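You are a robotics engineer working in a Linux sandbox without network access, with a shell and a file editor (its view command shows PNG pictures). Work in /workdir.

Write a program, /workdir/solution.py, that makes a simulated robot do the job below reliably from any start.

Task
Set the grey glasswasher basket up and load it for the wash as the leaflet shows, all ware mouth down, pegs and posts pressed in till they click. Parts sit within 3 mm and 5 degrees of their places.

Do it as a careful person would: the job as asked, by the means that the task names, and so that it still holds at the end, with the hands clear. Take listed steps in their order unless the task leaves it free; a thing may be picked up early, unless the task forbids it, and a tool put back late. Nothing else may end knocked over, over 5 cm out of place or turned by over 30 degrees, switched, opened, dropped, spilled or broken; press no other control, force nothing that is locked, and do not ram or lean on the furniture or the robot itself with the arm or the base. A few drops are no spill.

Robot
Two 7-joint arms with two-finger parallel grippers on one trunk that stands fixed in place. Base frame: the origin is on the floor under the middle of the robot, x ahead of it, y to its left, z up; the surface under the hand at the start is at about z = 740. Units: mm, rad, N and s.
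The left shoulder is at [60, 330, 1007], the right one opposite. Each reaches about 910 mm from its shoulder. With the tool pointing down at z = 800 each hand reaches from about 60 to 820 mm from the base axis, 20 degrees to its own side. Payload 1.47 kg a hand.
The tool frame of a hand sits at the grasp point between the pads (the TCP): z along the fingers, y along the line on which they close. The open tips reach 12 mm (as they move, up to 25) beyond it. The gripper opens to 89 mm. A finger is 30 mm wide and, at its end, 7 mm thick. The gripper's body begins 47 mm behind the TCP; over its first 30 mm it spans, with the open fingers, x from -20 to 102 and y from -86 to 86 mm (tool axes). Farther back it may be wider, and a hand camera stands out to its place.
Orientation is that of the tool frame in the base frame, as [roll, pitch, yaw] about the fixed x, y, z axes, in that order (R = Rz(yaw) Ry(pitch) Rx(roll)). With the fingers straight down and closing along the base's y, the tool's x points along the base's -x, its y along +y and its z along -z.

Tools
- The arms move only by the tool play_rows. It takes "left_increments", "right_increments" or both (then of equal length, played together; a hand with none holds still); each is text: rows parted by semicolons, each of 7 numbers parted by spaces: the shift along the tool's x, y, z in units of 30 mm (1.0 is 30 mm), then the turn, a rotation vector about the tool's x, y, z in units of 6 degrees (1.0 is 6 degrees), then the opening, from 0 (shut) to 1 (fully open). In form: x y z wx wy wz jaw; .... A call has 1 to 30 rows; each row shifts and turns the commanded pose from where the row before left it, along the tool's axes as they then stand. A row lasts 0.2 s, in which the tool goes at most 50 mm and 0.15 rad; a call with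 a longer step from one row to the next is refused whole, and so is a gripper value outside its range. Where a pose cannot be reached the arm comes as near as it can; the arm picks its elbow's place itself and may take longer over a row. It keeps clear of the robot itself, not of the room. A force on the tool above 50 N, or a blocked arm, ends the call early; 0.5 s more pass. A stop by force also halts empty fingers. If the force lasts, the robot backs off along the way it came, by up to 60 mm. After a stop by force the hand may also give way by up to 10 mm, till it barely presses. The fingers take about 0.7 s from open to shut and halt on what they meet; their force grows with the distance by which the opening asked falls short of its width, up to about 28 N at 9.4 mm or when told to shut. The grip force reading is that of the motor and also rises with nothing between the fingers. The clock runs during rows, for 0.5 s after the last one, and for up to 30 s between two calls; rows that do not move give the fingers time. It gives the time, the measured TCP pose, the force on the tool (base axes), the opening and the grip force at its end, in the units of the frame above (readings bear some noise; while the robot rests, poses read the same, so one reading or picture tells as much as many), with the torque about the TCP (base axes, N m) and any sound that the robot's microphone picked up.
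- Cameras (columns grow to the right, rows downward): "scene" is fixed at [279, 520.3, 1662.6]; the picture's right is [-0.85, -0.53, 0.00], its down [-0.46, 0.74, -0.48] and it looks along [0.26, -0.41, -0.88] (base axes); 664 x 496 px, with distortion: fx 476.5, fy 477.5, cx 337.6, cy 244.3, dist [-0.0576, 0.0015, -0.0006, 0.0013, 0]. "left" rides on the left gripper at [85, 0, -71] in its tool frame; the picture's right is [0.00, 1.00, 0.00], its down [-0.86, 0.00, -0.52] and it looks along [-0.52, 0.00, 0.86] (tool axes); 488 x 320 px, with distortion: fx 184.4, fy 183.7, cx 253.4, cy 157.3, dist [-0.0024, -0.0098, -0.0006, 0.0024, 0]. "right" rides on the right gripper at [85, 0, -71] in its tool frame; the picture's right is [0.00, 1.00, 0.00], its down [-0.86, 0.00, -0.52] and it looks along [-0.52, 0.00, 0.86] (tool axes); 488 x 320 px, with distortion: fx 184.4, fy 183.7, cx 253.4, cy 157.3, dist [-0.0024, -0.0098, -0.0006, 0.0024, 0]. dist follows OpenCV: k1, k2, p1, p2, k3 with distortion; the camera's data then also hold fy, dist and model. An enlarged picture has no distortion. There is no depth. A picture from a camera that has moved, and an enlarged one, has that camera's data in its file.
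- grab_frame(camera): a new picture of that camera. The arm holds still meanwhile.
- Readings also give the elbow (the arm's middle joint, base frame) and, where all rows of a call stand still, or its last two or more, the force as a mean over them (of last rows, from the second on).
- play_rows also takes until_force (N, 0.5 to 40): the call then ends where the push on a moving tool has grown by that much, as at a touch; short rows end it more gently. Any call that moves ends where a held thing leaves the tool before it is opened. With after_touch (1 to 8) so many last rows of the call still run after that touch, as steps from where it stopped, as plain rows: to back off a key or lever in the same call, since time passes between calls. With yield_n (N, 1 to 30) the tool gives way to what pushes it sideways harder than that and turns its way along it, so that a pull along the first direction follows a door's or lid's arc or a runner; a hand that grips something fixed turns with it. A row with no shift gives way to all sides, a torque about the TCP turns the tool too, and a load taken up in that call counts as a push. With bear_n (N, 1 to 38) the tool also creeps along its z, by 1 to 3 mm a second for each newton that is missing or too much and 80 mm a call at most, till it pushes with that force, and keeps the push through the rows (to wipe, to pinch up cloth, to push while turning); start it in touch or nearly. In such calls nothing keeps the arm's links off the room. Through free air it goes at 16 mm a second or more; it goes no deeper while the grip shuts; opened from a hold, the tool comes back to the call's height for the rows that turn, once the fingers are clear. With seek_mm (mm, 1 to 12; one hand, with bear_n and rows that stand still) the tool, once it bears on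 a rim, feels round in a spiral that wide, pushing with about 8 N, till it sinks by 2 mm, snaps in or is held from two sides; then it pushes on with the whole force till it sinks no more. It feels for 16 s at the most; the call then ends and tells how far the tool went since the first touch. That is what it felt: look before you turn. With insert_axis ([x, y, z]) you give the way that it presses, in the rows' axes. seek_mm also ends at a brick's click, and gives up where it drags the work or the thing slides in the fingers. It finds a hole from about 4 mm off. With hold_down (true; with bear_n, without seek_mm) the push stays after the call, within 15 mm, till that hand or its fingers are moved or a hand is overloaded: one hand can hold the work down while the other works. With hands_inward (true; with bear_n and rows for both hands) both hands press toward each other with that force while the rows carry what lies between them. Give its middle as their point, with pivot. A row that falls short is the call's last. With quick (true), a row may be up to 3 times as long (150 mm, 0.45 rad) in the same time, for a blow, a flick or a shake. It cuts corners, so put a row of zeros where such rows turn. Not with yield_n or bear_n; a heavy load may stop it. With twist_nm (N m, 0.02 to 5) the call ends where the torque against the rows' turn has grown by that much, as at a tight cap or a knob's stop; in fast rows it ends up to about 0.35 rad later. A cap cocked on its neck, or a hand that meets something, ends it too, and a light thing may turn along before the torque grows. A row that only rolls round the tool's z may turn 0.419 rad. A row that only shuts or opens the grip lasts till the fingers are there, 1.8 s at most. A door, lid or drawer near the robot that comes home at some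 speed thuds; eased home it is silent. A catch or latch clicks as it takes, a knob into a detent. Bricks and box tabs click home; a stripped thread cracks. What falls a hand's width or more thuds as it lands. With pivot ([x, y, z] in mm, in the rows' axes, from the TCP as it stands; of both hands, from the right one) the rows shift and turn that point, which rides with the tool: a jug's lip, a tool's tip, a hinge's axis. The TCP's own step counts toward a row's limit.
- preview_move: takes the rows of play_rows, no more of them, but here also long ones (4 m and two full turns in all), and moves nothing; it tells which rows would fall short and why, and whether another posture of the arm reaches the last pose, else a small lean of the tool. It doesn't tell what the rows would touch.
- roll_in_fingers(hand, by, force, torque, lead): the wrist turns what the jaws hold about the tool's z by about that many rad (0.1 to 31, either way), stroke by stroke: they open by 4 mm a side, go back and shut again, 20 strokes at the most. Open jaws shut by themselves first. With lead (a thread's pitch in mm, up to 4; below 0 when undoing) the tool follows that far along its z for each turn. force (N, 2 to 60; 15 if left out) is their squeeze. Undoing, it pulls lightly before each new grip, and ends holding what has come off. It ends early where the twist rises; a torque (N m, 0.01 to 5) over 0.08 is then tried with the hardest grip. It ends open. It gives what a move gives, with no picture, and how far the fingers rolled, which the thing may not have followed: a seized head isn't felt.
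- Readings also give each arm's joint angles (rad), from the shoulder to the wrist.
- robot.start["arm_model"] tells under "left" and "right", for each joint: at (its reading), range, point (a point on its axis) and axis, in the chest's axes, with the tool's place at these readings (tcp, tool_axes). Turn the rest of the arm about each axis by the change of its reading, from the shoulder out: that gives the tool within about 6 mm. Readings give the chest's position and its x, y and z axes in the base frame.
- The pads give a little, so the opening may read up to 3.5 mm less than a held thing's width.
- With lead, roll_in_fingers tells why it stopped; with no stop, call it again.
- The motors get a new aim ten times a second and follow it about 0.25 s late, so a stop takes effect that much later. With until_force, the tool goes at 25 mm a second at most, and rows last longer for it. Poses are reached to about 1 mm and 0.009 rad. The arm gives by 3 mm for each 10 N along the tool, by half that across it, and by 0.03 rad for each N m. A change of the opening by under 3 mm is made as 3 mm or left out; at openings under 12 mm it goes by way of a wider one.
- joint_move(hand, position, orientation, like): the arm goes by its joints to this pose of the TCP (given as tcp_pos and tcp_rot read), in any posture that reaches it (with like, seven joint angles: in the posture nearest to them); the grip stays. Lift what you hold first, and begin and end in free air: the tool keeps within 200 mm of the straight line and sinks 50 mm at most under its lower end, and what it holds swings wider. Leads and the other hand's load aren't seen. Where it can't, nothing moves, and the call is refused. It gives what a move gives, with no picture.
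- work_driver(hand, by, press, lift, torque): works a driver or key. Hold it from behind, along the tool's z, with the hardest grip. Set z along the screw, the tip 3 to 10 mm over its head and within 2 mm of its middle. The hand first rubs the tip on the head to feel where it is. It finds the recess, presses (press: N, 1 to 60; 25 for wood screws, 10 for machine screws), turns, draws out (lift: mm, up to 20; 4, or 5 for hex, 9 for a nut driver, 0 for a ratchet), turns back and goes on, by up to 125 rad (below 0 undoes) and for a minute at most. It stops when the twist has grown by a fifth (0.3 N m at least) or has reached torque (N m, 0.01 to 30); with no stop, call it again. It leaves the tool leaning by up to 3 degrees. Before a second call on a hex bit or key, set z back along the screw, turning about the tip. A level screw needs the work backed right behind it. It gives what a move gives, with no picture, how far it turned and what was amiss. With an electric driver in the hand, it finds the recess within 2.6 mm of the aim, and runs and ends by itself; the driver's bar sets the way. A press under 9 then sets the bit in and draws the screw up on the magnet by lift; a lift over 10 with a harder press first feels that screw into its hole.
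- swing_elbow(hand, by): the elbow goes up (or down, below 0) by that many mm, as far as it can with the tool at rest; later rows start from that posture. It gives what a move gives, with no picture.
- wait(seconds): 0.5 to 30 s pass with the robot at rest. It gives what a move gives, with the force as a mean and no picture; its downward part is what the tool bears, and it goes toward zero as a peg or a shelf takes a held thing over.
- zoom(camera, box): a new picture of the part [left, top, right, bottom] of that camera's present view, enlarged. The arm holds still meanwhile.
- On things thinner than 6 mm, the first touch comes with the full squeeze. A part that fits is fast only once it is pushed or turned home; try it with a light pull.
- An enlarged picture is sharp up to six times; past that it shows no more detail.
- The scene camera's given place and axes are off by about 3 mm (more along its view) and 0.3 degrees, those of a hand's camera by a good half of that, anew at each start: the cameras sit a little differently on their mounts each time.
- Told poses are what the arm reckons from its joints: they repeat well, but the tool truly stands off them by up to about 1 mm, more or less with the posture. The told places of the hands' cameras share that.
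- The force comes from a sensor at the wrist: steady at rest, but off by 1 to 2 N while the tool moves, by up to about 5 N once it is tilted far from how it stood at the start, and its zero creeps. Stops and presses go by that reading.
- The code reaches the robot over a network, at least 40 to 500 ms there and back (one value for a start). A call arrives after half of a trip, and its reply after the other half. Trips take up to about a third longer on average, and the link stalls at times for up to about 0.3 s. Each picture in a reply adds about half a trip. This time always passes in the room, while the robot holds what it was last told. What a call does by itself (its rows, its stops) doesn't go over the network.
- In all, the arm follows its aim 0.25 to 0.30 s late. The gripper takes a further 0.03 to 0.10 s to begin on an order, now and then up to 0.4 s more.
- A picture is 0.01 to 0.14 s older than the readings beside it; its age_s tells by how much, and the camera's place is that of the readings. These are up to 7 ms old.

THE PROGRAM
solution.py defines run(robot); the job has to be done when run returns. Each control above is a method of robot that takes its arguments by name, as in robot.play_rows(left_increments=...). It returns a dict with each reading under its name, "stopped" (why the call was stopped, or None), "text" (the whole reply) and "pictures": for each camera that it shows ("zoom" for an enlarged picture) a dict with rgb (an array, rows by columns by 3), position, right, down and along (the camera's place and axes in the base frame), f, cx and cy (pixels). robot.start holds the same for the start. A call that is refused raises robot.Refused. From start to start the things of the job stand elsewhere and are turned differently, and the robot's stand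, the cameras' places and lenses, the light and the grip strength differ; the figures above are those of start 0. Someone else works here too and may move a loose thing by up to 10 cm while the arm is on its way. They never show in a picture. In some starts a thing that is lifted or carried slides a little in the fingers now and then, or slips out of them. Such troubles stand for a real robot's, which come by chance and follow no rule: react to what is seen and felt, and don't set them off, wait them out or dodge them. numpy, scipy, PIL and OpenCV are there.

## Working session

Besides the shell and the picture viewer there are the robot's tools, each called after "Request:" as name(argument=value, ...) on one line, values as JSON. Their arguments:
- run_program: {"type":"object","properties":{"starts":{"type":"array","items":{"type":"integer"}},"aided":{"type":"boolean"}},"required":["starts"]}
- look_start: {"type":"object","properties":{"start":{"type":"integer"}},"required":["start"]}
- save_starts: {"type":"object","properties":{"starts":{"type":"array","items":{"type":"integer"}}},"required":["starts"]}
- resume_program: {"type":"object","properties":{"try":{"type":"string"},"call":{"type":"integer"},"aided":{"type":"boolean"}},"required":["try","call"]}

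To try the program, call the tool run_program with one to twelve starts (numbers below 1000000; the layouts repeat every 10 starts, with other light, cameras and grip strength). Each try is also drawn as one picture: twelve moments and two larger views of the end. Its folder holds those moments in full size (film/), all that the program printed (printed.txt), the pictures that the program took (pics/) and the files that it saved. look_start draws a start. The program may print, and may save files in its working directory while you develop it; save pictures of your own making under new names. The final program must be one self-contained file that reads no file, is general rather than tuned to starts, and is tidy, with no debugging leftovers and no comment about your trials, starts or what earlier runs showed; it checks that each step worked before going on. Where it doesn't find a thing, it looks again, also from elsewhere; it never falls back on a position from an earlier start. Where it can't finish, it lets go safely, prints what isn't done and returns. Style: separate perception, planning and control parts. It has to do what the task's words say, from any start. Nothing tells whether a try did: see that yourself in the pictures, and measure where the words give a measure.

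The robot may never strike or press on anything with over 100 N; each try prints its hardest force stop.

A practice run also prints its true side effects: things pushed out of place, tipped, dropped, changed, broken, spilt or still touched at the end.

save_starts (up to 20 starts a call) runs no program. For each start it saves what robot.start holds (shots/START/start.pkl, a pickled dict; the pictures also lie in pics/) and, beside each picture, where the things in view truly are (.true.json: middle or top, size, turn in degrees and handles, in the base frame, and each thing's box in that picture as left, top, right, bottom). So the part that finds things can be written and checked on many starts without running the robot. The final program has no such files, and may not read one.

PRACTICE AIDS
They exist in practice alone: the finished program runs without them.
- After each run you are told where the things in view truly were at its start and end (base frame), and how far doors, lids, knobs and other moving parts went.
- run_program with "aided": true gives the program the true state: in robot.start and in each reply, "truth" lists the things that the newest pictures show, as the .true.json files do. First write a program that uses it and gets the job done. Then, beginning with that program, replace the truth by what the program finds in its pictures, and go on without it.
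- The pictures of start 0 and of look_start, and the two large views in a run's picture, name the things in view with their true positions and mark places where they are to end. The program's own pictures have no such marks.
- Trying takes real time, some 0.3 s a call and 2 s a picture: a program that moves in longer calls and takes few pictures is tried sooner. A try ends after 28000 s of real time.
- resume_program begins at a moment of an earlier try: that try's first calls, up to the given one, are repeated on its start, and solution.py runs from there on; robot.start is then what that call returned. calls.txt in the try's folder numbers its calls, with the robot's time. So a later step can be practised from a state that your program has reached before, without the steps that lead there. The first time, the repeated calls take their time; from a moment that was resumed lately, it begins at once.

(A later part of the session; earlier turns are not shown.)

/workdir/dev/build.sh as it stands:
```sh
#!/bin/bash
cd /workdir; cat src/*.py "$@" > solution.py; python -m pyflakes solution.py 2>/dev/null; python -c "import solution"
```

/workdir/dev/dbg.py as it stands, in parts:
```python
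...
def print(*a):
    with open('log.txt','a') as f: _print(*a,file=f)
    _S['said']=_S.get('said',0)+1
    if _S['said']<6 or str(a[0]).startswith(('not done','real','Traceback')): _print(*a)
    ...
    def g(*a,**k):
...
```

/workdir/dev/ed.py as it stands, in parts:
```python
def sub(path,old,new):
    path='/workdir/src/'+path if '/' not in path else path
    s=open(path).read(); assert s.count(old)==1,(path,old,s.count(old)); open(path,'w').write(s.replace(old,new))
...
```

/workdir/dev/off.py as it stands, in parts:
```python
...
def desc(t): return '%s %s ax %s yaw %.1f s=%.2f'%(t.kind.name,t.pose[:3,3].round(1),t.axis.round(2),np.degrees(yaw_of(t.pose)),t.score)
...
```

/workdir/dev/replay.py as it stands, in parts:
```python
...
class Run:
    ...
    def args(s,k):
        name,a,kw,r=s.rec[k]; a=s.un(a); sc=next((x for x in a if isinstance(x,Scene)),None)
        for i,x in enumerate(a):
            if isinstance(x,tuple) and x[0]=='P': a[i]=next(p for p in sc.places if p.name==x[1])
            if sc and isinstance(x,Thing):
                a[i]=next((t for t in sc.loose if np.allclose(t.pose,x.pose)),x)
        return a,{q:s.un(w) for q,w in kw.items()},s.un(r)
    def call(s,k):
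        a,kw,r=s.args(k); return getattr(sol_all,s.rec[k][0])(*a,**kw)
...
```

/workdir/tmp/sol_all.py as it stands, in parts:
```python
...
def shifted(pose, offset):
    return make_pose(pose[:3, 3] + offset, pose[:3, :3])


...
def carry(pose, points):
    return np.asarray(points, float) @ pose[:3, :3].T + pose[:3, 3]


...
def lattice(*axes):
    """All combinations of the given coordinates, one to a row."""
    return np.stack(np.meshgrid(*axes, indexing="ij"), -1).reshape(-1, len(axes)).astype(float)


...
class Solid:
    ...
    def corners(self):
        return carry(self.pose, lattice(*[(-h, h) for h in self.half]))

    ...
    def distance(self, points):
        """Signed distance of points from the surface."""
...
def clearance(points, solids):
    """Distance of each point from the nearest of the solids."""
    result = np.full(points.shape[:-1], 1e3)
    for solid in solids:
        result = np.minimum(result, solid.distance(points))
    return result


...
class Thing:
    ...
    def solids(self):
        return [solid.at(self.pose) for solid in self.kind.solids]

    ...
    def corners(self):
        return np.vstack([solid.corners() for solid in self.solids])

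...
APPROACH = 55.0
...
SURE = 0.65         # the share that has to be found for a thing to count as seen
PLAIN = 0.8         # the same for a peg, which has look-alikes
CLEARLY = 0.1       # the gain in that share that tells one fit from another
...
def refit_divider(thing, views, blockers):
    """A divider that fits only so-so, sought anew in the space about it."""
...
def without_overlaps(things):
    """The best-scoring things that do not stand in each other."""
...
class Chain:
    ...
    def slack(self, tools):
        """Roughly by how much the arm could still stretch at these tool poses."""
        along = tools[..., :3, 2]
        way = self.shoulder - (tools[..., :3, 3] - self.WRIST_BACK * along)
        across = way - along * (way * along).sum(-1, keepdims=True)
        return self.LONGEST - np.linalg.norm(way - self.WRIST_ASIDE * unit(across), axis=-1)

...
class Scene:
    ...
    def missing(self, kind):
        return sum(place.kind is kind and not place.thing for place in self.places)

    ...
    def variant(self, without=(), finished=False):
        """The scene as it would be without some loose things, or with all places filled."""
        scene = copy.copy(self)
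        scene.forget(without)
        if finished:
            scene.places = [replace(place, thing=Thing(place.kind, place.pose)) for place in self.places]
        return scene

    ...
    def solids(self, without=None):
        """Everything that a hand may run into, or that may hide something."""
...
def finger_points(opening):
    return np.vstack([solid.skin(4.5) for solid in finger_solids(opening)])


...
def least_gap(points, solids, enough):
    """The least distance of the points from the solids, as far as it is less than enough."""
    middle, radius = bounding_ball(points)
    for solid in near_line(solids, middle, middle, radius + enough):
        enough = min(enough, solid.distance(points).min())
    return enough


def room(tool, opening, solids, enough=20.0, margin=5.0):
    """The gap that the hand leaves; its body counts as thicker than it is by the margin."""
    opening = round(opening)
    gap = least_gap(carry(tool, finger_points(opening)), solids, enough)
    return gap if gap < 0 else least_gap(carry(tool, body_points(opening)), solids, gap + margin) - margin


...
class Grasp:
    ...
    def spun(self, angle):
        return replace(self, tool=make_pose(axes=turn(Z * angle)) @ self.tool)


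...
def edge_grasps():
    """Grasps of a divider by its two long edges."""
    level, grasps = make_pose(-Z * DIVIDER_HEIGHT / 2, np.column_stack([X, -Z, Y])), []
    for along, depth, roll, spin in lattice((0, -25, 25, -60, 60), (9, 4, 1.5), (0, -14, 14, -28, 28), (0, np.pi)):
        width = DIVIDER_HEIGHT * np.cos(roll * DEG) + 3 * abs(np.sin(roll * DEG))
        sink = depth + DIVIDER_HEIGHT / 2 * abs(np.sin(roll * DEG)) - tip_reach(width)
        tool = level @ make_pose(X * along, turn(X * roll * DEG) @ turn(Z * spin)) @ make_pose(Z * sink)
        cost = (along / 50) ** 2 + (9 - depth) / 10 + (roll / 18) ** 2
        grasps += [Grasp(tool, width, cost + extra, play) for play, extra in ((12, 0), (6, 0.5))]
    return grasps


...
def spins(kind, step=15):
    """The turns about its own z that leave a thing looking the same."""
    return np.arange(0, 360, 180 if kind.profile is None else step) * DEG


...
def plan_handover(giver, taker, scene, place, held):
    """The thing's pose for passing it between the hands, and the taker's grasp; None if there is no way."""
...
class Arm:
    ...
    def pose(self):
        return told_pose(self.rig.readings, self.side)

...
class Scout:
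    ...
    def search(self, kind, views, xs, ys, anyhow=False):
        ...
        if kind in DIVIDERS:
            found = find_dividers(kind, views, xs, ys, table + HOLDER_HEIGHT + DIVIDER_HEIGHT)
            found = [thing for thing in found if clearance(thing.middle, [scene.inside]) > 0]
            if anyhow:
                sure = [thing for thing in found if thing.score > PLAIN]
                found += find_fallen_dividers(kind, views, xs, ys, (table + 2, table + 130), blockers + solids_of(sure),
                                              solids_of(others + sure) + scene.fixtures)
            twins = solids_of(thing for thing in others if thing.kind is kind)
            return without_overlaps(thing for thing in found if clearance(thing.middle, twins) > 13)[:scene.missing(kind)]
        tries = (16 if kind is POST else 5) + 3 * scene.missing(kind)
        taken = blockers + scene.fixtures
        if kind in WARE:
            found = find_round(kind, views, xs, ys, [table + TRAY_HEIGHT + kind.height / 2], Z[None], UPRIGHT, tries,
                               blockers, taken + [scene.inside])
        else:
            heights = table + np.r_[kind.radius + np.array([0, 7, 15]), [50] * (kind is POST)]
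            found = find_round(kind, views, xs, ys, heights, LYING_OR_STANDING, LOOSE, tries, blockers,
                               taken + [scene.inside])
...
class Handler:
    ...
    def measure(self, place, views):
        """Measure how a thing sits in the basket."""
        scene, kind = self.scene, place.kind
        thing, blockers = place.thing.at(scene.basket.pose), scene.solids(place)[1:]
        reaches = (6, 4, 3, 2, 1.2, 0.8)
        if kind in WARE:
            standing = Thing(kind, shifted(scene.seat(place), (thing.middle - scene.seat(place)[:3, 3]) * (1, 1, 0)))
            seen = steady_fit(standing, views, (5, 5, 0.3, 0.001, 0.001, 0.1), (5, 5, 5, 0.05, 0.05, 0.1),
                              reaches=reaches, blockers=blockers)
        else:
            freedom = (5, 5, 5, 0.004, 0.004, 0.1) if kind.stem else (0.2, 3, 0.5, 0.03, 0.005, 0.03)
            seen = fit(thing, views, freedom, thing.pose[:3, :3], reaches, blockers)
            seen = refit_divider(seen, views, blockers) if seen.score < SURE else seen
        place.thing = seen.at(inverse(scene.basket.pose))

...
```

```bash
cd /workdir && cat src/30_perception.py | sed -n 340,670p; cat dev/replay.py dev/ed.py
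```

```text
    for swing, aside, along in itertools.product((0, -0.2, 0.2, -0.45, 0.45), (0, -8, 8), (0, 8, -8, 16)):
        start = guess.at(pads @ make_pose((aside, 0, along), turn(Y * swing)) @ inverse(pads))
        seen = fit(start, views, (8, 1.5, 8, 0.05, 0.3, 0.05), frame, (5, 4, 3, 2, 1.2, 0.8), blockers)
        if seen.score > to_beat:
            best, to_beat = seen, seen.score
        if best.score > SURE:
            break
    best = refit_divider(best, views, blockers)
    return best if best.score > 0.5 else None


# --- Finding things without a guess ------------------------------------------

def match_marks(kind, views, xs, ys, heights, yaws, step=2.0):
    """Search level planes for the light rims of the basket or the holder."""
    points, outward = kind.marks
    half = int(np.abs(points[:, :2]).max() * 1.5 / step) + 2
    xs, ys = (np.arange(low - half * step, high + half * step, step) for low, high in (xs, ys))
    best = (-np.inf, None)
    for z in heights:
        total, count = np.zeros((len(xs), len(ys)), np.float32), 1e-3
        for view in views:
            flat, seen = view.from_above(view.light, xs, ys, z + points[:, 2].max())
            ridges = cv2.morphologyEx(flat, cv2.MORPH_TOPHAT, np.ones((5, 5), np.uint8))
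            total, count = total + np.minimum(ridges, 0.4) * seen, count + seen
        ridges = (total / count).astype(np.float32)
        for yaw in yaws:
            template = np.zeros((2 * half + 1, 2 * half + 1), np.float32)
            for inset, weight in ((2.3, 1), (-2.5, -1)):
                cells = np.rint((points - inset * outward) @ turn(Z * yaw).T / step).astype(int) + half
                np.add.at(template, (cells[:, 0], cells[:, 1]), weight / len(points))
            response = cv2.matchTemplate(ridges, template, cv2.TM_CCORR)
            i, j = np.unravel_index(response.argmax(), response.shape)
            if response[i, j] > best[0]:
                best = (response[i, j], make_pose((xs[i + half], ys[j + half], z), turn(Z * yaw)))
    return Thing(kind, best[1])


def find_dividers(kind, views, xs, ys, top):
    """Dividers that stand with their upper edge at the given height, best first."""
    xs, ys = np.arange(*xs, 1.5), np.arange(*ys, 1.5)
    votes = np.ones((len(xs), len(ys)))
    counts = np.zeros_like(votes)
    for view in views:
        flat, seen = view.from_above(view.likeness(kind.colour), xs, ys, top - 1)
        votes = np.where(seen, np.minimum(votes, flat), votes)
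        counts += seen
    mask = cv2.dilate(((votes > 0.2) & (counts > 0)).astype(np.uint8), np.ones((5, 5), np.uint8))
    labels, count = ndimage.label(mask)
    length = 2 * kind.solids[0].half[0]
    found = []
    for label in range(1, count + 1):
        cells = np.argwhere(labels == label)
        points = np.column_stack([xs[cells[:, 0]], ys[cells[:, 1]]])
        middle, size, angle = cv2.minAreaRect(points.astype(np.float32))
        if not (0.7 * length < max(size) < 1.3 * length and min(size) < 45):
            continue
        axes = turn(Z * (angle + (90 if size[1] > size[0] else 0)) * DEG)
        guesses = [Thing(kind, make_pose(np.array([*middle, top]) + axes[:, 1] * aside, axes))
                   for aside in np.arange(-min(size) / 2, min(size) / 2 + 1, 4)]
        best = best_of(fit(guess, views, (20, 20, 1, 0.01, 0.005, 0.5), axes, (6, 4, 2, 1.2)) for guess in guesses)
        found.append(slide_to_ends(best, views))
    return sorted((thing for thing in found if thing.score > 0.45), key=lambda thing: -thing.score)


def border_gap(colour, views, points, blockers):
    """How far the points appear from the border of a colour; inside counts less, as a twin may lie behind."""
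    total, count = 0.25, 0.5
    for view in views:
        seen, inset = view.sees(points, blockers), view.inset(colour, points)
        total, count = total + seen * np.maximum(np.minimum(inset / 8, 0.5), np.minimum(-inset / 6, 1.5)), count + seen
    return total / count


def find_fallen_dividers(kind, views, xs, ys, zs, blockers, taken):
    """Dividers that lie or lean anyhow, from the points that the views show on the border of their colour."""
    half = kind.solids[0].half[0]
    seeds = lattice(*[np.arange(*limits, 4.0) for limits in (xs, ys, zs)])
    seeds = seeds[sum(np.abs(view.inset(kind.colour, seeds)) < 3 for view in views) > 1]
    seeds = seeds[clearance(seeds, taken) > 4]
    if len(seeds) < 20:
        return []
    seeds = seeds[np.argsort(border_gap(kind.colour, views, seeds, blockers))[:400]]
    a, b, c = seeds[np.random.default_rng(0).integers(len(seeds), size=(3, 8000))]
    normals, lengths = np.cross(b - a, c - a), np.linalg.norm(b - a, axis=1)
    axes = np.stack([unit(b - a), unit(normals), np.cross(unit(b - a), unit(normals))], -1)
    keep = (lengths > 50) & (lengths < 2 * half) & (np.linalg.norm(normals, axis=1) > 8 * lengths)
    middles, axes = ((a + b - axes[..., 2] * DIVIDER_HEIGHT) / 2)[keep], axes[keep]

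    def costs(middles, axes, edge):
        points = middles[..., None, :] + edge @ np.swapaxes(axes, -1, -2)
        sunk = np.maximum(zs[0] - 4 - points[..., 2].min(-1), 0) / 30
        return border_gap(kind.colour, views, points, blockers).mean(-1) + sunk

    sides = (-DIVIDER_HEIGHT / 2, DIVIDER_HEIGHT / 2)
    edge = np.vstack([lattice(np.linspace(-half, half, 16), [0], sides),
                      lattice((-half, half), [0], np.linspace(*sides, 8))])
    ranks, found = costs(middles, axes, lattice(np.linspace(-50, 50, 9), [0], sides)), []
    while len(found) < 12 and np.isfinite(ranks).any():
        k = ranks.argmin()
        slid = middles[k] + np.arange(25 - half, half - 25, 3)[:, None] * axes[k, :, 0]
        pose = make_pose(slid[costs(slid, axes[k], edge).argmin()], axes[k]) @ make_pose(Z * DIVIDER_HEIGHT / 2)
        found.append(fit(Thing(kind, pose), views, LOOSE, reaches=(8, 6, 4, 3, 2, 1.2), blockers=blockers))
        alike = (np.abs((axes[..., :2] * axes[k, :, :2]).sum(1)) > (0.997, 0.96)).all(1)
        ranks[alike & (np.linalg.norm(np.cross(middles - middles[k], axes[k, :, 0]), axis=1) < 7)] = np.inf
    found = without_overlaps(thing for thing in found if thing.score > 0.35)[:3]
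    return [right_way_up(slide_to_ends(thing, views, blockers), views, blockers) for thing in found]


def refit_divider(thing, views, blockers):
    """A divider that fits only so-so, sought anew in the space about it."""
    thing = slide_to_ends(thing, views, blockers)
    if thing.kind not in DIVIDERS or thing.score > PLAIN:
        return thing
    limits = np.column_stack([thing.corners.min(0) - 40, thing.corners.max(0) + 40])
    best = best_of(other for other in find_fallen_dividers(thing.kind, views, *limits, blockers, blockers)
                   if np.linalg.norm(other.middle - thing.middle) < 35 and other.score > thing.score + CLEARLY)
    return Thing(thing.kind, nearest_twin(best, thing.pose), best.score) if best else thing


def right_way_up(divider, views, blockers):
    """The divider, turned over if its slots show at the other edge."""
    def contrast(thing):
        slots, total = carry(thing.pose, thing.kind.slots), 0.0
        for view in views:
            points = slots[view.sees(slots, blockers), None] + np.arange(-8, 8.1, 1)[:, None] * thing.pose[:3, 0]
            colours = np.log(12 + np.stack([view.sample(image, view.project(points)) for image in view.channels], -1))
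            departures = np.linalg.norm(colours - np.median(colours, 1, keepdims=True), axis=-1)
            total += np.maximum(departures[:, 5:12].max(1, initial=0) - departures[:, [0, 1, -2, -1]].max(1), 0).sum()
        return total

    over = Thing(divider.kind, divider.pose @ make_pose(-Z * DIVIDER_HEIGHT, turn(X * np.pi)), divider.score)
    return max((divider, over), key=lambda thing: contrast(thing) + 0.3 * thing.axis[2])


def holder_under(dividers, views, table):
    """The holder, from the dividers that stand in it: the long ones in its first two pairs of clips."""
    guesses = []
    for divider in dividers:
        axes = turn(Z * (yaw_of(divider.pose) % np.pi - np.pi / 2))
        for x in (0, 50) if divider.kind is LONG_DIVIDER else (100, 150):
            guesses.append(make_pose((*divider.pose[:2, 3], table + HOLDER_HEIGHT) - x * axes[:, 0], axes))
    blockers = [solid for divider in dividers for solid in divider.solids]
    agreed = max(guesses, key=lambda pose: sum(pose_gap(pose, other)[0] < 12 for other in guesses))
    return fit(Thing(HOLDER, agreed), views, (3, 3, 0.1, 1e-4, 1e-4, 0.01), reaches=(3, 2, 1.5), blockers=blockers)


def spine(kind):
    """Heights and radii of a row of balls that fill a round thing."""
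    length, stem_radius = kind.stem or (0, 0)
    heights = np.linspace(0, kind.height, 9)[1:-1]
    radii = np.minimum(kind.radius_at(heights), np.minimum(heights, kind.height - heights))
    if length:
        heights = np.r_[-length * 0.8, -length * 0.45, heights]
        radii = np.r_[length * 0.2, stem_radius, radii]
    return heights, radii


def core(thing):
    """The middles of those balls."""
    return thing.pose[:3, 3] + spine(thing.kind)[0][:, None] * thing.axis


def spread_directions(tilts, spacing):
    """Unit vectors at the given angles from the vertical."""
    return np.vstack([circle(np.sin(tilt), max(1, int(2 * np.pi * np.sin(tilt) / spacing)), np.cos(tilt))
                      for tilt in np.multiply(tilts, DEG)])


LYING_OR_STANDING = spread_directions([0, 70, 90, 110, 180], 10 * DEG)
ANY_DIRECTION = spread_directions(range(0, 181, 15), 17 * DEG)


def misfit(kind, views, points, radii, blockers=()):
    """How far balls at these points stick out of the kind's colour, and how many views see them."""
    total, count = np.zeros(points.shape[:-1]), np.zeros(points.shape[:-1])
    for view in views:
        seen = view.sees(points, blockers)
        out = np.clip(radii - view.inset(kind.colour, points), 0, 1.2 * kind.radius) / kind.radius
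        total, count = total + seen * out ** 2, count + seen
    return np.where(count > 0, total / np.maximum(count, 1), 0.15), count


def coloured_share(thing, views, blockers=()):
    """How much of the thing's length shows its colour; the stem, which look-alikes lack, counts most."""
    heights, points = spine(thing.kind)[0], core(thing)
    weights = np.array([view.sees(points, blockers) for view in views]) * np.where(heights < 0, 2, 1)
    inside = np.array([view.inset(thing.kind.colour, points) > -0.5 * view.pixel_size(points) for view in views])
    return (weights * inside).sum() / max(weights.sum(), 1)


def refit_spigot(thing, views, blockers):
    """Fit a peg or post also from a little along its length and end for end, where a fit may stick."""
    kind, trials = thing.kind, []
    end_for_end = make_pose(Z * (kind.height - kind.stem[0]), turn(X * np.pi))
    for start in [make_pose(Z * slide) for slide in (0, -3.5, 3.5)] + [end_for_end]:
        trials.append(fit(Thing(kind, thing.pose @ start), views, blockers=blockers))
        trials[-1].score *= coloured_share(trials[-1], views, blockers)
    return best_of(trials)


def laid_flat(thing, views, floor, blockers):
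    """A peg or post that all but lies on the floor, as lying on it if the views bear that out."""
    kind = thing.kind
    rise = floor + kind.radius - thing.middle[2]
    if abs(rise) > 6 or abs(thing.axis[2]) > 0.15:
        return thing
    axes = axes_along(thing.axis * (1, 1, 0), thing.pose[:3, 0])
    flat = Thing(kind, make_pose(thing.middle + Z * rise - axes[:, 2] * kind.height / 2, axes))
    flat = fit(flat, views, (10, 10, 0.4, 0.003, 0.003, 0.3), reaches=(6, 4, 3, 2, 1.2, 0.8), blockers=blockers)
    flat.score *= coloured_share(flat, views, blockers)
    return flat if flat.score > thing.score - CLEARLY else thing


def blob_strength(views, colour, width, points, blockers):
    """How plainly the views agree on a patch of this colour and width at the points."""
    total, count = np.zeros(len(points)), np.ones(len(points))
    for view in views:
        seen = view.sees(points, blockers)
        if seen.any():
            image = view.blobs(colour, width / np.median(view.pixel_size(points[seen])))
            total[seen] += view.sample(image, view.project(points[seen]))
        count += seen
    return total / count


def darker_share(thing, views, blockers):
    """The share of the outline at which a thing is much darker than its surroundings, as a shadow is not."""
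    darker = []
    for view in views:
        points, normals = outline(view, thing)
        seen = view.sees(points, blockers)
        if seen.mean() > 0.3:
            pixels, outward = view.project(points[seen]), (normals / view.pixel_size(points)[:, None])[seen]
            inside = np.median(view.sample(view.light, pixels - 4 * outward))
            darker += list(np.clip((view.sample(view.light, pixels + 5 * outward) - inside - 0.1) / 0.3, 0, 1))
    return np.mean(darker) if darker else 1.0


def find_round(kind, views, xs, ys, heights, directions, freedom=LOOSE, tries=8, blockers=(), taken=()):
    """Pegs, posts or ware with their middles in the given ranges and outside the taken solids, best first."""
    step = kind.radius / 4
    seeds = lattice(np.arange(*xs, step), np.arange(*ys, step), heights)
    seeds = seeds[np.any([view.inset(kind.colour, seeds) > 0.3 * kind.radius for view in views], 0)]
    seeds = seeds[clearance(seeds, taken) > 0.3 * kind.radius]
    if not len(seeds):
        return []
    along, radii = spine(kind)
    strength = blob_strength(views, kind.colour, 2 * kind.radius, seeds, blockers)
    strength *= np.clip(1 - 2 * misfit(kind, views, seeds, radii.max(), blockers)[0], 0, 1)
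    seeds = seeds[np.argsort(-strength)[:(strength > 0.06).sum()]]
    slides = kind.height / 2 + np.linspace(-1, 1, 11) * (kind.height / 2 - 0.6 * kind.radius)
    reaches = np.array([4, 3, 2, 1.2, 0.8]) * (kind.radius / 10) ** 0.6
    found = []
    for _ in range(tries):
        if not len(seeds):
            break
        gaps = np.linalg.norm(seeds[:, :2] - seeds[0, :2], axis=1)
        nearby = seeds[gaps < 2.5 * step][:8]
        origins = (nearby[:, None, None] - slides[:, None, None] * directions).reshape(-1, 3)
        axes = np.tile(directions, (len(nearby) * len(slides), 1))
        middles = origins[:, 2] + axes[:, 2] * kind.height / 2
        keep = (middles > min(heights) - 2) & (middles < max(heights) + 2)
        origins, axes = origins[keep], axes[keep]
        costs = misfit(kind, views, origins[:, None] + along[:, None] * axes[:, None], radii, blockers)[0].mean(1)
        trials = []
        while len(trials) < 4 and costs.min() < 0.2:
            k = costs.argmin()
            trials.append(fit(Thing(kind, make_pose(origins[k], axes_along(axes[k]))), views, freedom,
                              reaches=reaches, blockers=blockers))
            trials[-1].score *= coloured_share(trials[-1], views, blockers)
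            costs[(axes @ axes[k] > 0.85) & (np.linalg.norm(origins - origins[k], axis=1) < kind.radius)] = np.inf
        best = best_of(trials)
        spent = gaps < kind.radius
        if best is not None and best.score > 0.4:
            spent |= clearance(seeds, best.solids) < 0.3 * kind.radius
            found.append(best)
        seeds = seeds[~spent]
    return without_overlaps(found)


def find_leaflet(views, xs, ys, table):
    """The leaflet as a leaning slab, from the bright edge along its foot."""
    xs, ys = np.arange(*xs, 3.0), np.arange(*ys, 3.0)
    total, count = 0, 0
    for view in views:
        flat, seen = view.from_above(view.light, xs, ys, table)
        seen = seen[:-4] & seen[4:]
        total, count = total + seen * (flat[4:] - flat[:-4] > 0.3), count + seen
    cells = np.argwhere(total > 0.6 * count)
    points = np.column_stack([xs[cells[:, 0]] + 6, ys[cells[:, 1]], np.full(len(cells), table)])
    best = (200, None)
    for yaw in np.arange(-25, 25.1, 1.0) * DEG:
        local = points @ turn(Z * yaw)
        counts, edges = np.histogram(local[:, 0], np.arange(0, 1500, 3))
        counts = np.convolve(counts, np.ones(3), "same")
        if counts.max() > best[0]:
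            ahead = edges[counts.argmax()] + 1.5
            aside = np.sort(local[np.abs(local[:, 0] - ahead) < 5, 1])
            dense = aside[:-40][aside[40:] - aside[:-40] < 60]
            if len(dense):
                best = (counts.max(), make_pose(turn(Z * yaw) @ (ahead, dense[0], table), turn(Z * yaw)))
    if best[1] is None:
        return []
    return [Solid.box((-3, 60), (-8, 600), (0, 310)).at(best[1] @ make_pose(axes=turn(Y * LEAFLET_LEAN)))]


def find_canisters(views, xs, ys, table):
    """The space taken by the canisters beside the work and by what stands behind them, from the blue cap."""
    spots = lattice(np.arange(*xs, 3.0), np.arange(*ys, 3.0), [table + CANISTER_HEIGHT])
    insets = np.array([np.where(view.sees(spots), view.inset("blue", spots), np.inf) for view in views]).min(0)
    insets[np.isinf(insets)] = 0
    if insets.max() < 9:
        return []
    cap = make_pose(spots[insets.argmax()] - Z * CANISTER_HEIGHT)
    return [Solid.box((-42, 42), (-400, 48), (0, CANISTER_HEIGHT)).at(cap),
            Solid.box((115, 400), (-400, 0), (0, 300)).at(cap)]


def without_overlaps(things):
    """The best-scoring things that do not stand in each other."""
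    kept = []
    for thing in sorted(things, key=lambda thing: -thing.score):
        points, gap = (thing.middle, 8) if thing.kind in DIVIDERS else (core(thing), 0.3 * thing.kind.radius)
        if all(clearance(points, other.solids).min() > gap for other in kept):
            kept.append(thing)
    return kept


from off import *
KINDS={k.name:k for k in [BASKET,HOLDER,LONG_DIVIDER,CROSS_DIVIDER,POST]+PEGS+WARE}
class Run:
    def __init__(s,name):
        s.root='/workdir/runs/%s/'%name; s.start=pickle.load(open(s.root+'start.pkl','rb'))
        try: s.rec=pickle.load(open(s.root+'rec.pkl','rb'))[0]
        except Exception: s.rec=None
        s.chains={k:Chain(s.start,k) for k in('left','right')}; s.cache={}
    def view(s,n,eye=None):
        d=pickle.load(open(s.root+'v/%d.pkl'%n,'rb')); v=View.__new__(View); v.__dict__.update(d)
        v.rgb=v.rgb.astype(np.float32); v.blockers=[Solid(*b) for b in v.blockers]; v._images={}
        if eye is not None: v.eye=eye
        return v
    def un(s,x):
        if isinstance(x,list): return [s.un(y) for y in x]
        if isinstance(x,tuple):
            t=x[0]
            if t=='T': return Thing(KINDS[x[1]],x[2],x[3])
            if t=='S': return Solid(*x[1:])
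            if t=='V': return s.view(x[1],x[2])
            if t=='K': return KINDS.get(x[1])
            if t=='G': return Grasp(*x[1:])
            if t=='C': return s.chains[x[1]]
            if t=='P': return x
            if t=='Sc':
                sc=Scene(); sc.basket,sc.holder,sc.fixtures,sc.loose=map(s.un,x[1:5])
                for p,t in zip(sc.places,x[5]): p.thing=s.un(t)
                if len(x)>6: sc.vacated,sc.misses,sc.failed_tools=s.un(x[7]),x[8],x[9]
                return sc
        return x
    def args(s,k):
        name,a,kw,r=s.rec[k]; a=s.un(a); sc=next((x for x in a if isinstance(x,Scene)),None)
        for i,x in enumerate(a):
            if isinstance(x,tuple) and x[0]=='P': a[i]=next(p for p in sc.places if p.name==x[1])
            if sc and isinstance(x,Thing):
                a[i]=next((t for t in sc.loose if np.allclose(t.pose,x.pose)),x)
        return a,{q:s.un(w) for q,w in kw.items()},s.un(r)
    def call(s,k):
        a,kw,r=s.args(k); return getattr(sol_all,s.rec[k][0])(*a,**kw)
    def states(s): return pickle.load(open(s.root+'states.pkl','rb'))
def sub(path,old,new):
    path='/workdir/src/'+path if '/' not in path else path
    s=open(path).read(); assert s.count(old)==1,(path,old,s.count(old)); open(path,'w').write(s.replace(old,new))
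def between(path,a,b,new):
    path='/workdir/src/'+path if '/' not in path else path
    s=open(path).read(); i=s.index(a); j=s.index(b,i+1) if b else len(s); open(path,'w').write(s[:i]+new+s[j:])
G,T,P,K,L,C,S,J='10_geometry.py 20_things.py 30_perception.py 40_kinematics.py 50_planning.py 60_control.py 65_skills.py 70_job.py'.split()
```

```bash
cd /workdir/dev && cat > /tmp/e1.py <<'EOF'
from ed import *
sub(S,"""            seen = refit_divider(seen, views, blockers) if seen.score < SURE else seen
""","""            anew = refit_divider(seen, views, blockers) if seen.score < PLAIN else seen
            seen = anew if anew.score > seen.score + CLEARLY else seen
""")
sub(L,"""    for along, depth, roll, spin in lattice((0, -25, 25, -60, 60), (9, 4, 1.5), (0, -14, 14, -28, 28), (0, np.pi)):
""","""    alongs, depths, rolls = (0, -25, 25, -60, 60), (9, 4, 1.5, -0.7), (0, -14, 14, -28, 28)
    for along, depth, roll, spin in lattice(alongs, depths, rolls, (0, np.pi)):
""")
sub(S,"""            return without_overlaps(thing for thing in found if clearance(thing.middle, twins) > 13)[:scene.missing(kind)]
""","""            found = without_overlaps(thing for thing in found if clearance(thing.middle, twins) > 13)
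            return found[:scene.missing(kind)]
""")
EOF
PYTHONPATH=. python /tmp/e1.py; cd ..; dev/build.sh dev/dbg.py; cat dev/off.py | head -30; awk 'length>120{print FILENAME": "FNR}' src/*.py
cat > /tmp/t1.py <<'EOF'
from replay import *
import time
r=Run('022_start39'); print(r.rec[59][0])
for k in (58,59,60):
    if r.rec[k][0]=='plan_pick':
        t=time.time(); c,g=r.call(k); print(k,c,g and (g.width,g.play,g.cost),time.time()-t)
        a,kw,_=r.args(k)
        if g:
            thing=a[3]; print((thing.pose@g.tool).round(2))
            print(plan_handover(a[0],a[1],a[2].variant([thing]),a[4],g))
EOF
cd dev && PYTHONPATH=. python /tmp/t1.py
```

```text
import sys,glob,json,time,pickle
src=''.join(open(f).read() for f in sorted(glob.glob('/workdir/src/*.py')))
open('/workdir/tmp/sol_all.py','w').write(src)
sys.path.insert(0,'/workdir/tmp')
from sol_all import *
import sol_all
np.set_printoptions(precision=2,suppress=True,linewidth=160)
def loadpic(f):
    d=json.load(open(f[:-4]+'.json')); d={k:(np.array(v,float) if isinstance(v,list) else v) for k,v in d.items()}
    d['rgb']=cv2.imread(f)[:,:,::-1].copy(); return d
def toolpose(pic):
    r,d,a=[np.array(pic[k]) for k in('right','down','along')]
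    R=np.column_stack([-0.855*d-0.518*a,r,-0.518*d+0.855*a])
    return make_pose(pic['position']-R@np.array([85.5,0,-71.7]),R)
def mkview(f,gains=np.ones(3),err=np.zeros(3),w=88.9):
    p=loadpic(f); T=toolpose(p)
    return View(p,gains,err,[s.at(T) for s in finger_solids(w)+body_solids(w)])
def overlay(view,things,s=1,gamma=1.0):
    im=(255*(np.clip(view.rgb[:,:,::-1],0,255)/255)**gamma).astype(np.uint8); im=cv2.resize(im,None,fx=s,fy=s,interpolation=cv2.INTER_CUBIC)
    for t in things:
        P,_=outline(view,t); P=P[view.sees(P)]
        for u,v in view.project(P):
            x,y=int(round((u+.5)*s-.5)),int(round((v+.5)*s-.5)); im[y:y+1,x:x+1]=(255,0,255) if t.kind.colour in('green','light') else (0,255,0)
    return im
def tile(ims,n,f='/workdir/tmp/a.png'):
    h=max(i.shape[0] for i in ims); w=max(i.shape[1] for i in ims)
    T=[np.pad(i,((0,h-i.shape[0]),(0,w-i.shape[1]),(0,0))) for i in ims]
    while len(T)%n: T.append(T[0]*0)
    cv2.imwrite(f,np.vstack([np.hstack(T[k:k+n]) for k in range(0,len(T),n)]))
def desc(t): return '%s %s ax %s yaw %.1f s=%.2f'%(t.kind.name,t.pose[:3,3].round(1),t.axis.round(2),np.degrees(yaw_of(t.pose)),t.score)Traceback (most recent call last):
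  File "/tmp/t1.py", line 1, in <module>
    from replay import *
  File "/workdir/dev/replay.py", line 1, in <module>
    from off import *
  File "/workdir/dev/off.py", line 5, in <module>
    from sol_all import *
  File "/workdir/tmp/sol_all.py", line 13, in <module>
    import cv2
ModuleNotFoundError: No module named 'cv2'
```

```bash
cd /workdir/dev && PYTHONPATH=.:$PYTHONPATH python /tmp/t1.py
```

```text
plan_pick
59 inf None 2.2877209186553955
60 inf None 2.132354259490967
```

```bash
cd /workdir/dev && cat > /tmp/t1.py <<'EOF'
from replay import *
import time
r=Run('022_start39')
for k in (59,60):
    a,kw,_=r.args(k)
    chain,other,scene,thing,place=a
    print(desc(thing)); print(thing.corners.round(1)); sc=scene.variant([thing]); solids=sc.solids()
    out=[]
    for g in edge_grasps():
        for spin in spins(thing.kind):
            sp=g.spun(spin); tool=thing.pose@sp.tool
            if tool[2,2]<-0.45:
                gap=least_gap(carry(tool, finger_points(round(sp.opening))), solids, 4)
                gaps=[room(p,o,solids,4,5) for p,o in [(tool,sp.width)]+[(shifted(tool,-s*APPROACH*tool[:3,2]),sp.opening) for s in (0,.2,.5,1)]]
                out.append((min(gaps),gap,np.round(gaps,1),chain.slack(tool),g.width,g.play,g.cost,tool[:3,2].round(2),tool[:3,3].round()))
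    out.sort(key=lambda o:-o[0])
    for o in out[:5]: print(o)
EOF
PYTHONPATH=.:$PYTHONPATH python /tmp/t1.py
```

```text
long divider [ 516.5 -252.1  748.8] ax [-0.87 -0.26 -0.43] yaw 106.7 s=0.96
[[ 587.5 -346.   769.9]
 [ 547.7 -358.1  750.2]
 [ 588.7 -345.7  767.2]
 [ 548.9 -357.7  747.5]
 [ 523.8 -134.4  769.6]
 [ 484.  -146.4  750. ]
 [ 525.1 -134.1  766.9]
 [ 485.2 -146.1  747.3]]
(np.float64(-1.732383160994638), np.float64(-1.462187793636172), array([-1.7, -1.5, -1. , -0.2,  3.4]), np.float64(197.65253546518034), np.float64(42.02400395986832), 6, np.float64(5.109753086419753), array([-0.05, -0.01, -1.  ]), array([ 554., -303.,  770.]))
(np.float64(-1.732383160994638), np.float64(-1.462187793636172), array([-1.7, -1.5, -1. , -0.2,  3.4]), np.float64(197.65253546518034), np.float64(42.02400395986832), 6, np.float64(5.109753086419753), array([-0.05, -0.01, -1.  ]), array([ 554., -303.,  770.]))
(np.float64(-3.1910255291628524), np.float64(-2.9169578803315894), array([-3.2, -2.9, -1.3, -0.6,  3.1]), np.float64(198.1639378898157), np.float64(42.02400395986832), 6, np.float64(4.359753086419753), array([-0.05, -0.01, -1.  ]), array([ 554., -303.,  763.]))
(np.float64(-3.1910255291628524), np.float64(-2.9169578803315894), array([-3.2, -2.9, -1.3, -0.6,  3.1]), np.float64(198.1639378898157), np.float64(42.02400395986832), 6, np.float64(4.359753086419753), array([-0.05, -0.01, -1.  ]), array([ 554., -303.,  763.]))
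(np.float64(-3.229086707425878), np.float64(-3.229086707425878), array([-2.6, -3.2, -1.1, -0.3,  3.3]), np.float64(197.83746453482422), np.float64(42.02400395986832), 6, np.float64(4.859753086419753), array([-0.05, -0.01, -1.  ]), array([ 554., -303.,  768.]))
long divider [ 516.5 -252.1  748.8] ax [-0.87 -0.26 -0.43] yaw 106.7 s=0.96
[[ 587.5 -346.   769.9]
 [ 547.7 -358.1  750.2]
 [ 588.7 -345.7  767.2]
 [ 548.9 -357.7  747.5]
 [ 523.8 -134.4  769.6]
 [ 484.  -146.4  750. ]
 [ 525.1 -134.1  766.9]
 [ 485.2 -146.1  747.3]]
(np.float64(-1.732383160994638), np.float64(-1.462187793636172), array([-1.7, -1.5, -1. , -0.2,  3.4]), np.float64(-103.64544936658683), np.float64(42.02400395986832), 6, np.float64(5.109753086419753), array([-0.05, -0.01, -1.  ]), array([ 554., -303.,  770.]))
(np.float64(-1.732383160994638), np.float64(-1.462187793636172), array([-1.7, -1.5, -1. , -0.2,  3.4]), np.float64(-103.64544936658683), np.float64(42.02400395986832), 6, np.float64(5.109753086419753), array([-0.05, -0.01, -1.  ]), array([ 554., -303.,  770.]))
(np.float64(-3.1910255291628524), np.float64(-2.9169578803315894), array([-3.2, -2.9, -1.3, -0.6,  3.1]), np.float64(-103.44424784139972), np.float64(42.02400395986832), 6, np.float64(4.359753086419753), array([-0.05, -0.01, -1.  ]), array([ 554., -303.,  763.]))
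(np.float64(-3.1910255291628524), np.float64(-2.9169578803315894), array([-3.2, -2.9, -1.3, -0.6,  3.1]), np.float64(-103.44424784139972), np.float64(42.02400395986832), 6, np.float64(4.359753086419753), array([-0.05, -0.01, -1.  ]), array([ 554., -303.,  763.]))
(np.float64(-3.229086707425878), np.float64(-3.229086707425878), array([-2.6, -3.2, -1.1, -0.3,  3.3]), np.float64(-103.56984511800374), np.float64(42.02400395986832), 6, np.float64(4.859753086419753), array([-0.05, -0.01, -1.  ]), array([ 554., -303.,  768.]))
```

```bash
cd /workdir/dev && grep -n "alongs" ../src/50_planning.py; cat >> /tmp/t1.py <<'EOF'
    if k==59:
      for g in edge_grasps():
        for spin in spins(thing.kind):
            sp=g.spun(spin); tool=thing.pose@sp.tool
            if tool[2,2]<-0.95 and g.play==6 and spin==0 and tool[0,0]>0:
                pts=carry(tool, finger_points(round(sp.opening)))
                d=[s.distance(pts).min() for s in solids]; j=np.argmin(d)
                print(tool[:3,3].round(),tool[:3,2].round(2),round(g.cost,2),round(d[j],1),solids[j].pose[:3,3].round(),solids[j].half, pts[:,2].min().round(1))
EOF
PYTHONPATH=.:$PYTHONPATH python /tmp/t1.py | grep -v "^(np" | sed -n 10,60p
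```

```text
285:    alongs, depths, rolls = (0, -25, 25, -60, 60), (9, 4, 1.5, -0.7), (0, -14, 14, -28, 28)
286:    for along, depth, roll, spin in lattice(alongs, depths, rolls, (0, np.pi)):
[ 535. -247.  767.] [ 0.19  0.06 -0.98] 1.1 -7.1 [ 502. -269.  756.] [10.8  10.8   7.75] 738.8
[ 537. -246.  763.] [-0.05 -0.01 -1.  ] 2.92 -6.8 [ 502. -269.  756.] [10.8  10.8   7.75] 738.1
[ 534. -247.  772.] [ 0.19  0.06 -0.98] 1.6 -6.6 [ 502. -269.  756.] [10.8  10.8   7.75] 743.7
[ 537. -246.  768.] [-0.05 -0.01 -1.  ] 3.42 -6.8 [ 502. -269.  756.] [10.8  10.8   7.75] 743.1
[ 533. -247.  775.] [ 0.19  0.06 -0.98] 1.85 -7.0 [ 502. -269.  756.] [10.8  10.8   7.75] 746.2
[ 537. -246.  770.] [-0.05 -0.01 -1.  ] 3.67 -6.6 [ 502. -269.  756.] [10.8  10.8   7.75] 745.6
[ 533. -247.  777.] [ 0.19  0.06 -0.98] 2.07 -6.4 [ 502. -269.  756.] [10.8  10.8   7.75] 748.3
[ 537. -246.  772.] [-0.05 -0.01 -1.  ] 3.89 -6.7 [ 502. -269.  756.] [10.8  10.8   7.75] 747.8
[ 542. -270.  767.] [ 0.19  0.06 -0.98] 1.35 -6.0 [ 502. -269.  756.] [10.8  10.8   7.75] 738.8
[ 544. -270.  763.] [-0.05 -0.01 -1.  ] 3.17 -5.5 [ 502. -269.  756.] [10.8  10.8   7.75] 738.1
[ 541. -271.  772.] [ 0.19  0.06 -0.98] 1.85 -6.0 [ 502. -269.  756.] [10.8  10.8   7.75] 743.8
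[ 544. -270.  768.] [-0.05 -0.01 -1.  ] 3.67 -5.5 [ 502. -269.  756.] [10.8  10.8   7.75] 743.1
[ 541. -271.  775.] [ 0.19  0.06 -0.98] 2.1 -5.9 [ 502. -269.  756.] [10.8  10.8   7.75] 746.2
[ 544. -270.  770.] [-0.05 -0.01 -1.  ] 3.92 -5.5 [ 502. -269.  756.] [10.8  10.8   7.75] 745.6
[ 540. -271.  777.] [ 0.19  0.06 -0.98] 2.32 -6.0 [ 502. -269.  756.] [10.8  10.8   7.75] 748.4
[ 544. -270.  772.] [-0.05 -0.01 -1.  ] 4.14 -5.5 [ 502. -269.  756.] [10.8  10.8   7.75] 747.8
[ 528. -223.  767.] [ 0.19  0.06 -0.98] 1.35 -6.0 [ 494. -211.  756.] [10.8  10.8   7.75] 738.8
[ 529. -222.  763.] [-0.05 -0.01 -1.  ] 3.17 -6.0 [ 494. -211.  756.] [10.8  10.8   7.75] 738.1
[ 527. -223.  772.] [ 0.19  0.06 -0.98] 1.85 -6.0 [ 494. -211.  756.] [10.8  10.8   7.75] 743.7
[ 530. -222.  768.] [-0.05 -0.01 -1.  ] 3.67 -6.1 [ 494. -211.  756.] [10.8  10.8   7.75] 743.1
[ 526. -223.  775.] [ 0.19  0.06 -0.98] 2.1 -6.0 [ 494. -211.  756.] [10.8  10.8   7.75] 746.2
[ 530. -222.  770.] [-0.05 -0.01 -1.  ] 3.92 -6.2 [ 494. -211.  756.] [10.8  10.8   7.75] 745.6
[ 526. -223.  777.] [ 0.19  0.06 -0.98] 2.32 -6.0 [ 494. -211.  756.] [10.8  10.8   7.75] 748.3
[ 530. -222.  772.] [-0.05 -0.01 -1.  ] 4.14 -6.2 [ 494. -211.  756.] [10.8  10.8   7.75] 747.8
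[ 552. -304.  767.] [ 0.19  0.06 -0.98] 2.54 -9.9 [ 509. -326.  792.] [11. 11. 28.] 738.9
[ 554. -303.  763.] [-0.05 -0.01 -1.  ] 4.36 -2.9 [ 577. -288.  744.] [160.   119.     3.25] 738.2
[ 551. -304.  772.] [ 0.19  0.06 -0.98] 3.04 -9.9 [ 509. -326.  792.] [11. 11. 28.] 743.8
[ 554. -303.  768.] [-0.05 -0.01 -1.  ] 4.86 -3.2 [ 577. -288.  744.] [160.   119.     3.25] 743.2
[ 551. -304.  775.] [ 0.19  0.06 -0.98] 3.29 -9.9 [ 509. -326.  792.] [11. 11. 28.] 746.2
[ 554. -303.  770.] [-0.05 -0.01 -1.  ] 5.11 -1.5 [ 509. -326.  792.] [11. 11. 28.] 745.6
[ 550. -305.  777.] [ 0.19  0.06 -0.98] 3.51 -9.8 [ 509. -326.  792.] [11. 11. 28.] 748.4
[ 554. -303.  772.] [-0.05 -0.01 -1.  ] 5.33 -1.4 [ 509. -326.  792.] [11. 11. 28.] 747.8
[ 517. -189.  767.] [ 0.19  0.06 -0.98] 2.54 -7.6 [ 494. -211.  756.] [10.8  10.8   7.75] 738.8
[ 519. -189.  762.] [-0.05 -0.01 -1.  ] 4.36 -6.2 [ 494. -211.  756.] [10.8  10.8   7.75] 738.0
[ 517. -189.  772.] [ 0.19  0.06 -0.98] 3.04 -7.7 [ 494. -211.  756.] [10.8  10.8   7.75] 743.7
[ 519. -188.  767.] [-0.05 -0.01 -1.  ] 4.86 -6.1 [ 494. -211.  756.] [10.8  10.8   7.75] 743.0
[ 516. -190.  775.] [ 0.19  0.06 -0.98] 3.29 -6.8 [ 494. -211.  756.] [10.8  10.8   7.75] 746.1
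[ 520. -188.  770.] [-0.05 -0.01 -1.  ] 5.11 -7.1 [ 494. -211.  756.] [10.8  10.8   7.75] 745.5
[ 516. -190.  777.] [ 0.19  0.06 -0.98] 3.51 -7.2 [ 494. -211.  756.] [10.8  10.8   7.75] 748.3
[ 520. -188.  772.] [-0.05 -0.01 -1.  ] 5.33 -6.6 [ 494. -211.  756.] [10.8  10.8   7.75] 747.7
long divider [ 516.5 -252.1  748.8] ax [-0.87 -0.26 -0.43] yaw 106.7 s=0.96
[[ 587.5 -346.   769.9]
 [ 547.7 -358.1  750.2]
 [ 588.7 -345.7  767.2]
 [ 548.9 -357.7  747.5]
 [ 523.8 -134.4  769.6]
 [ 484.  -146.4  750. ]
 [ 525.1 -134.1  766.9]
 [ 485.2 -146.1  747.3]]
```

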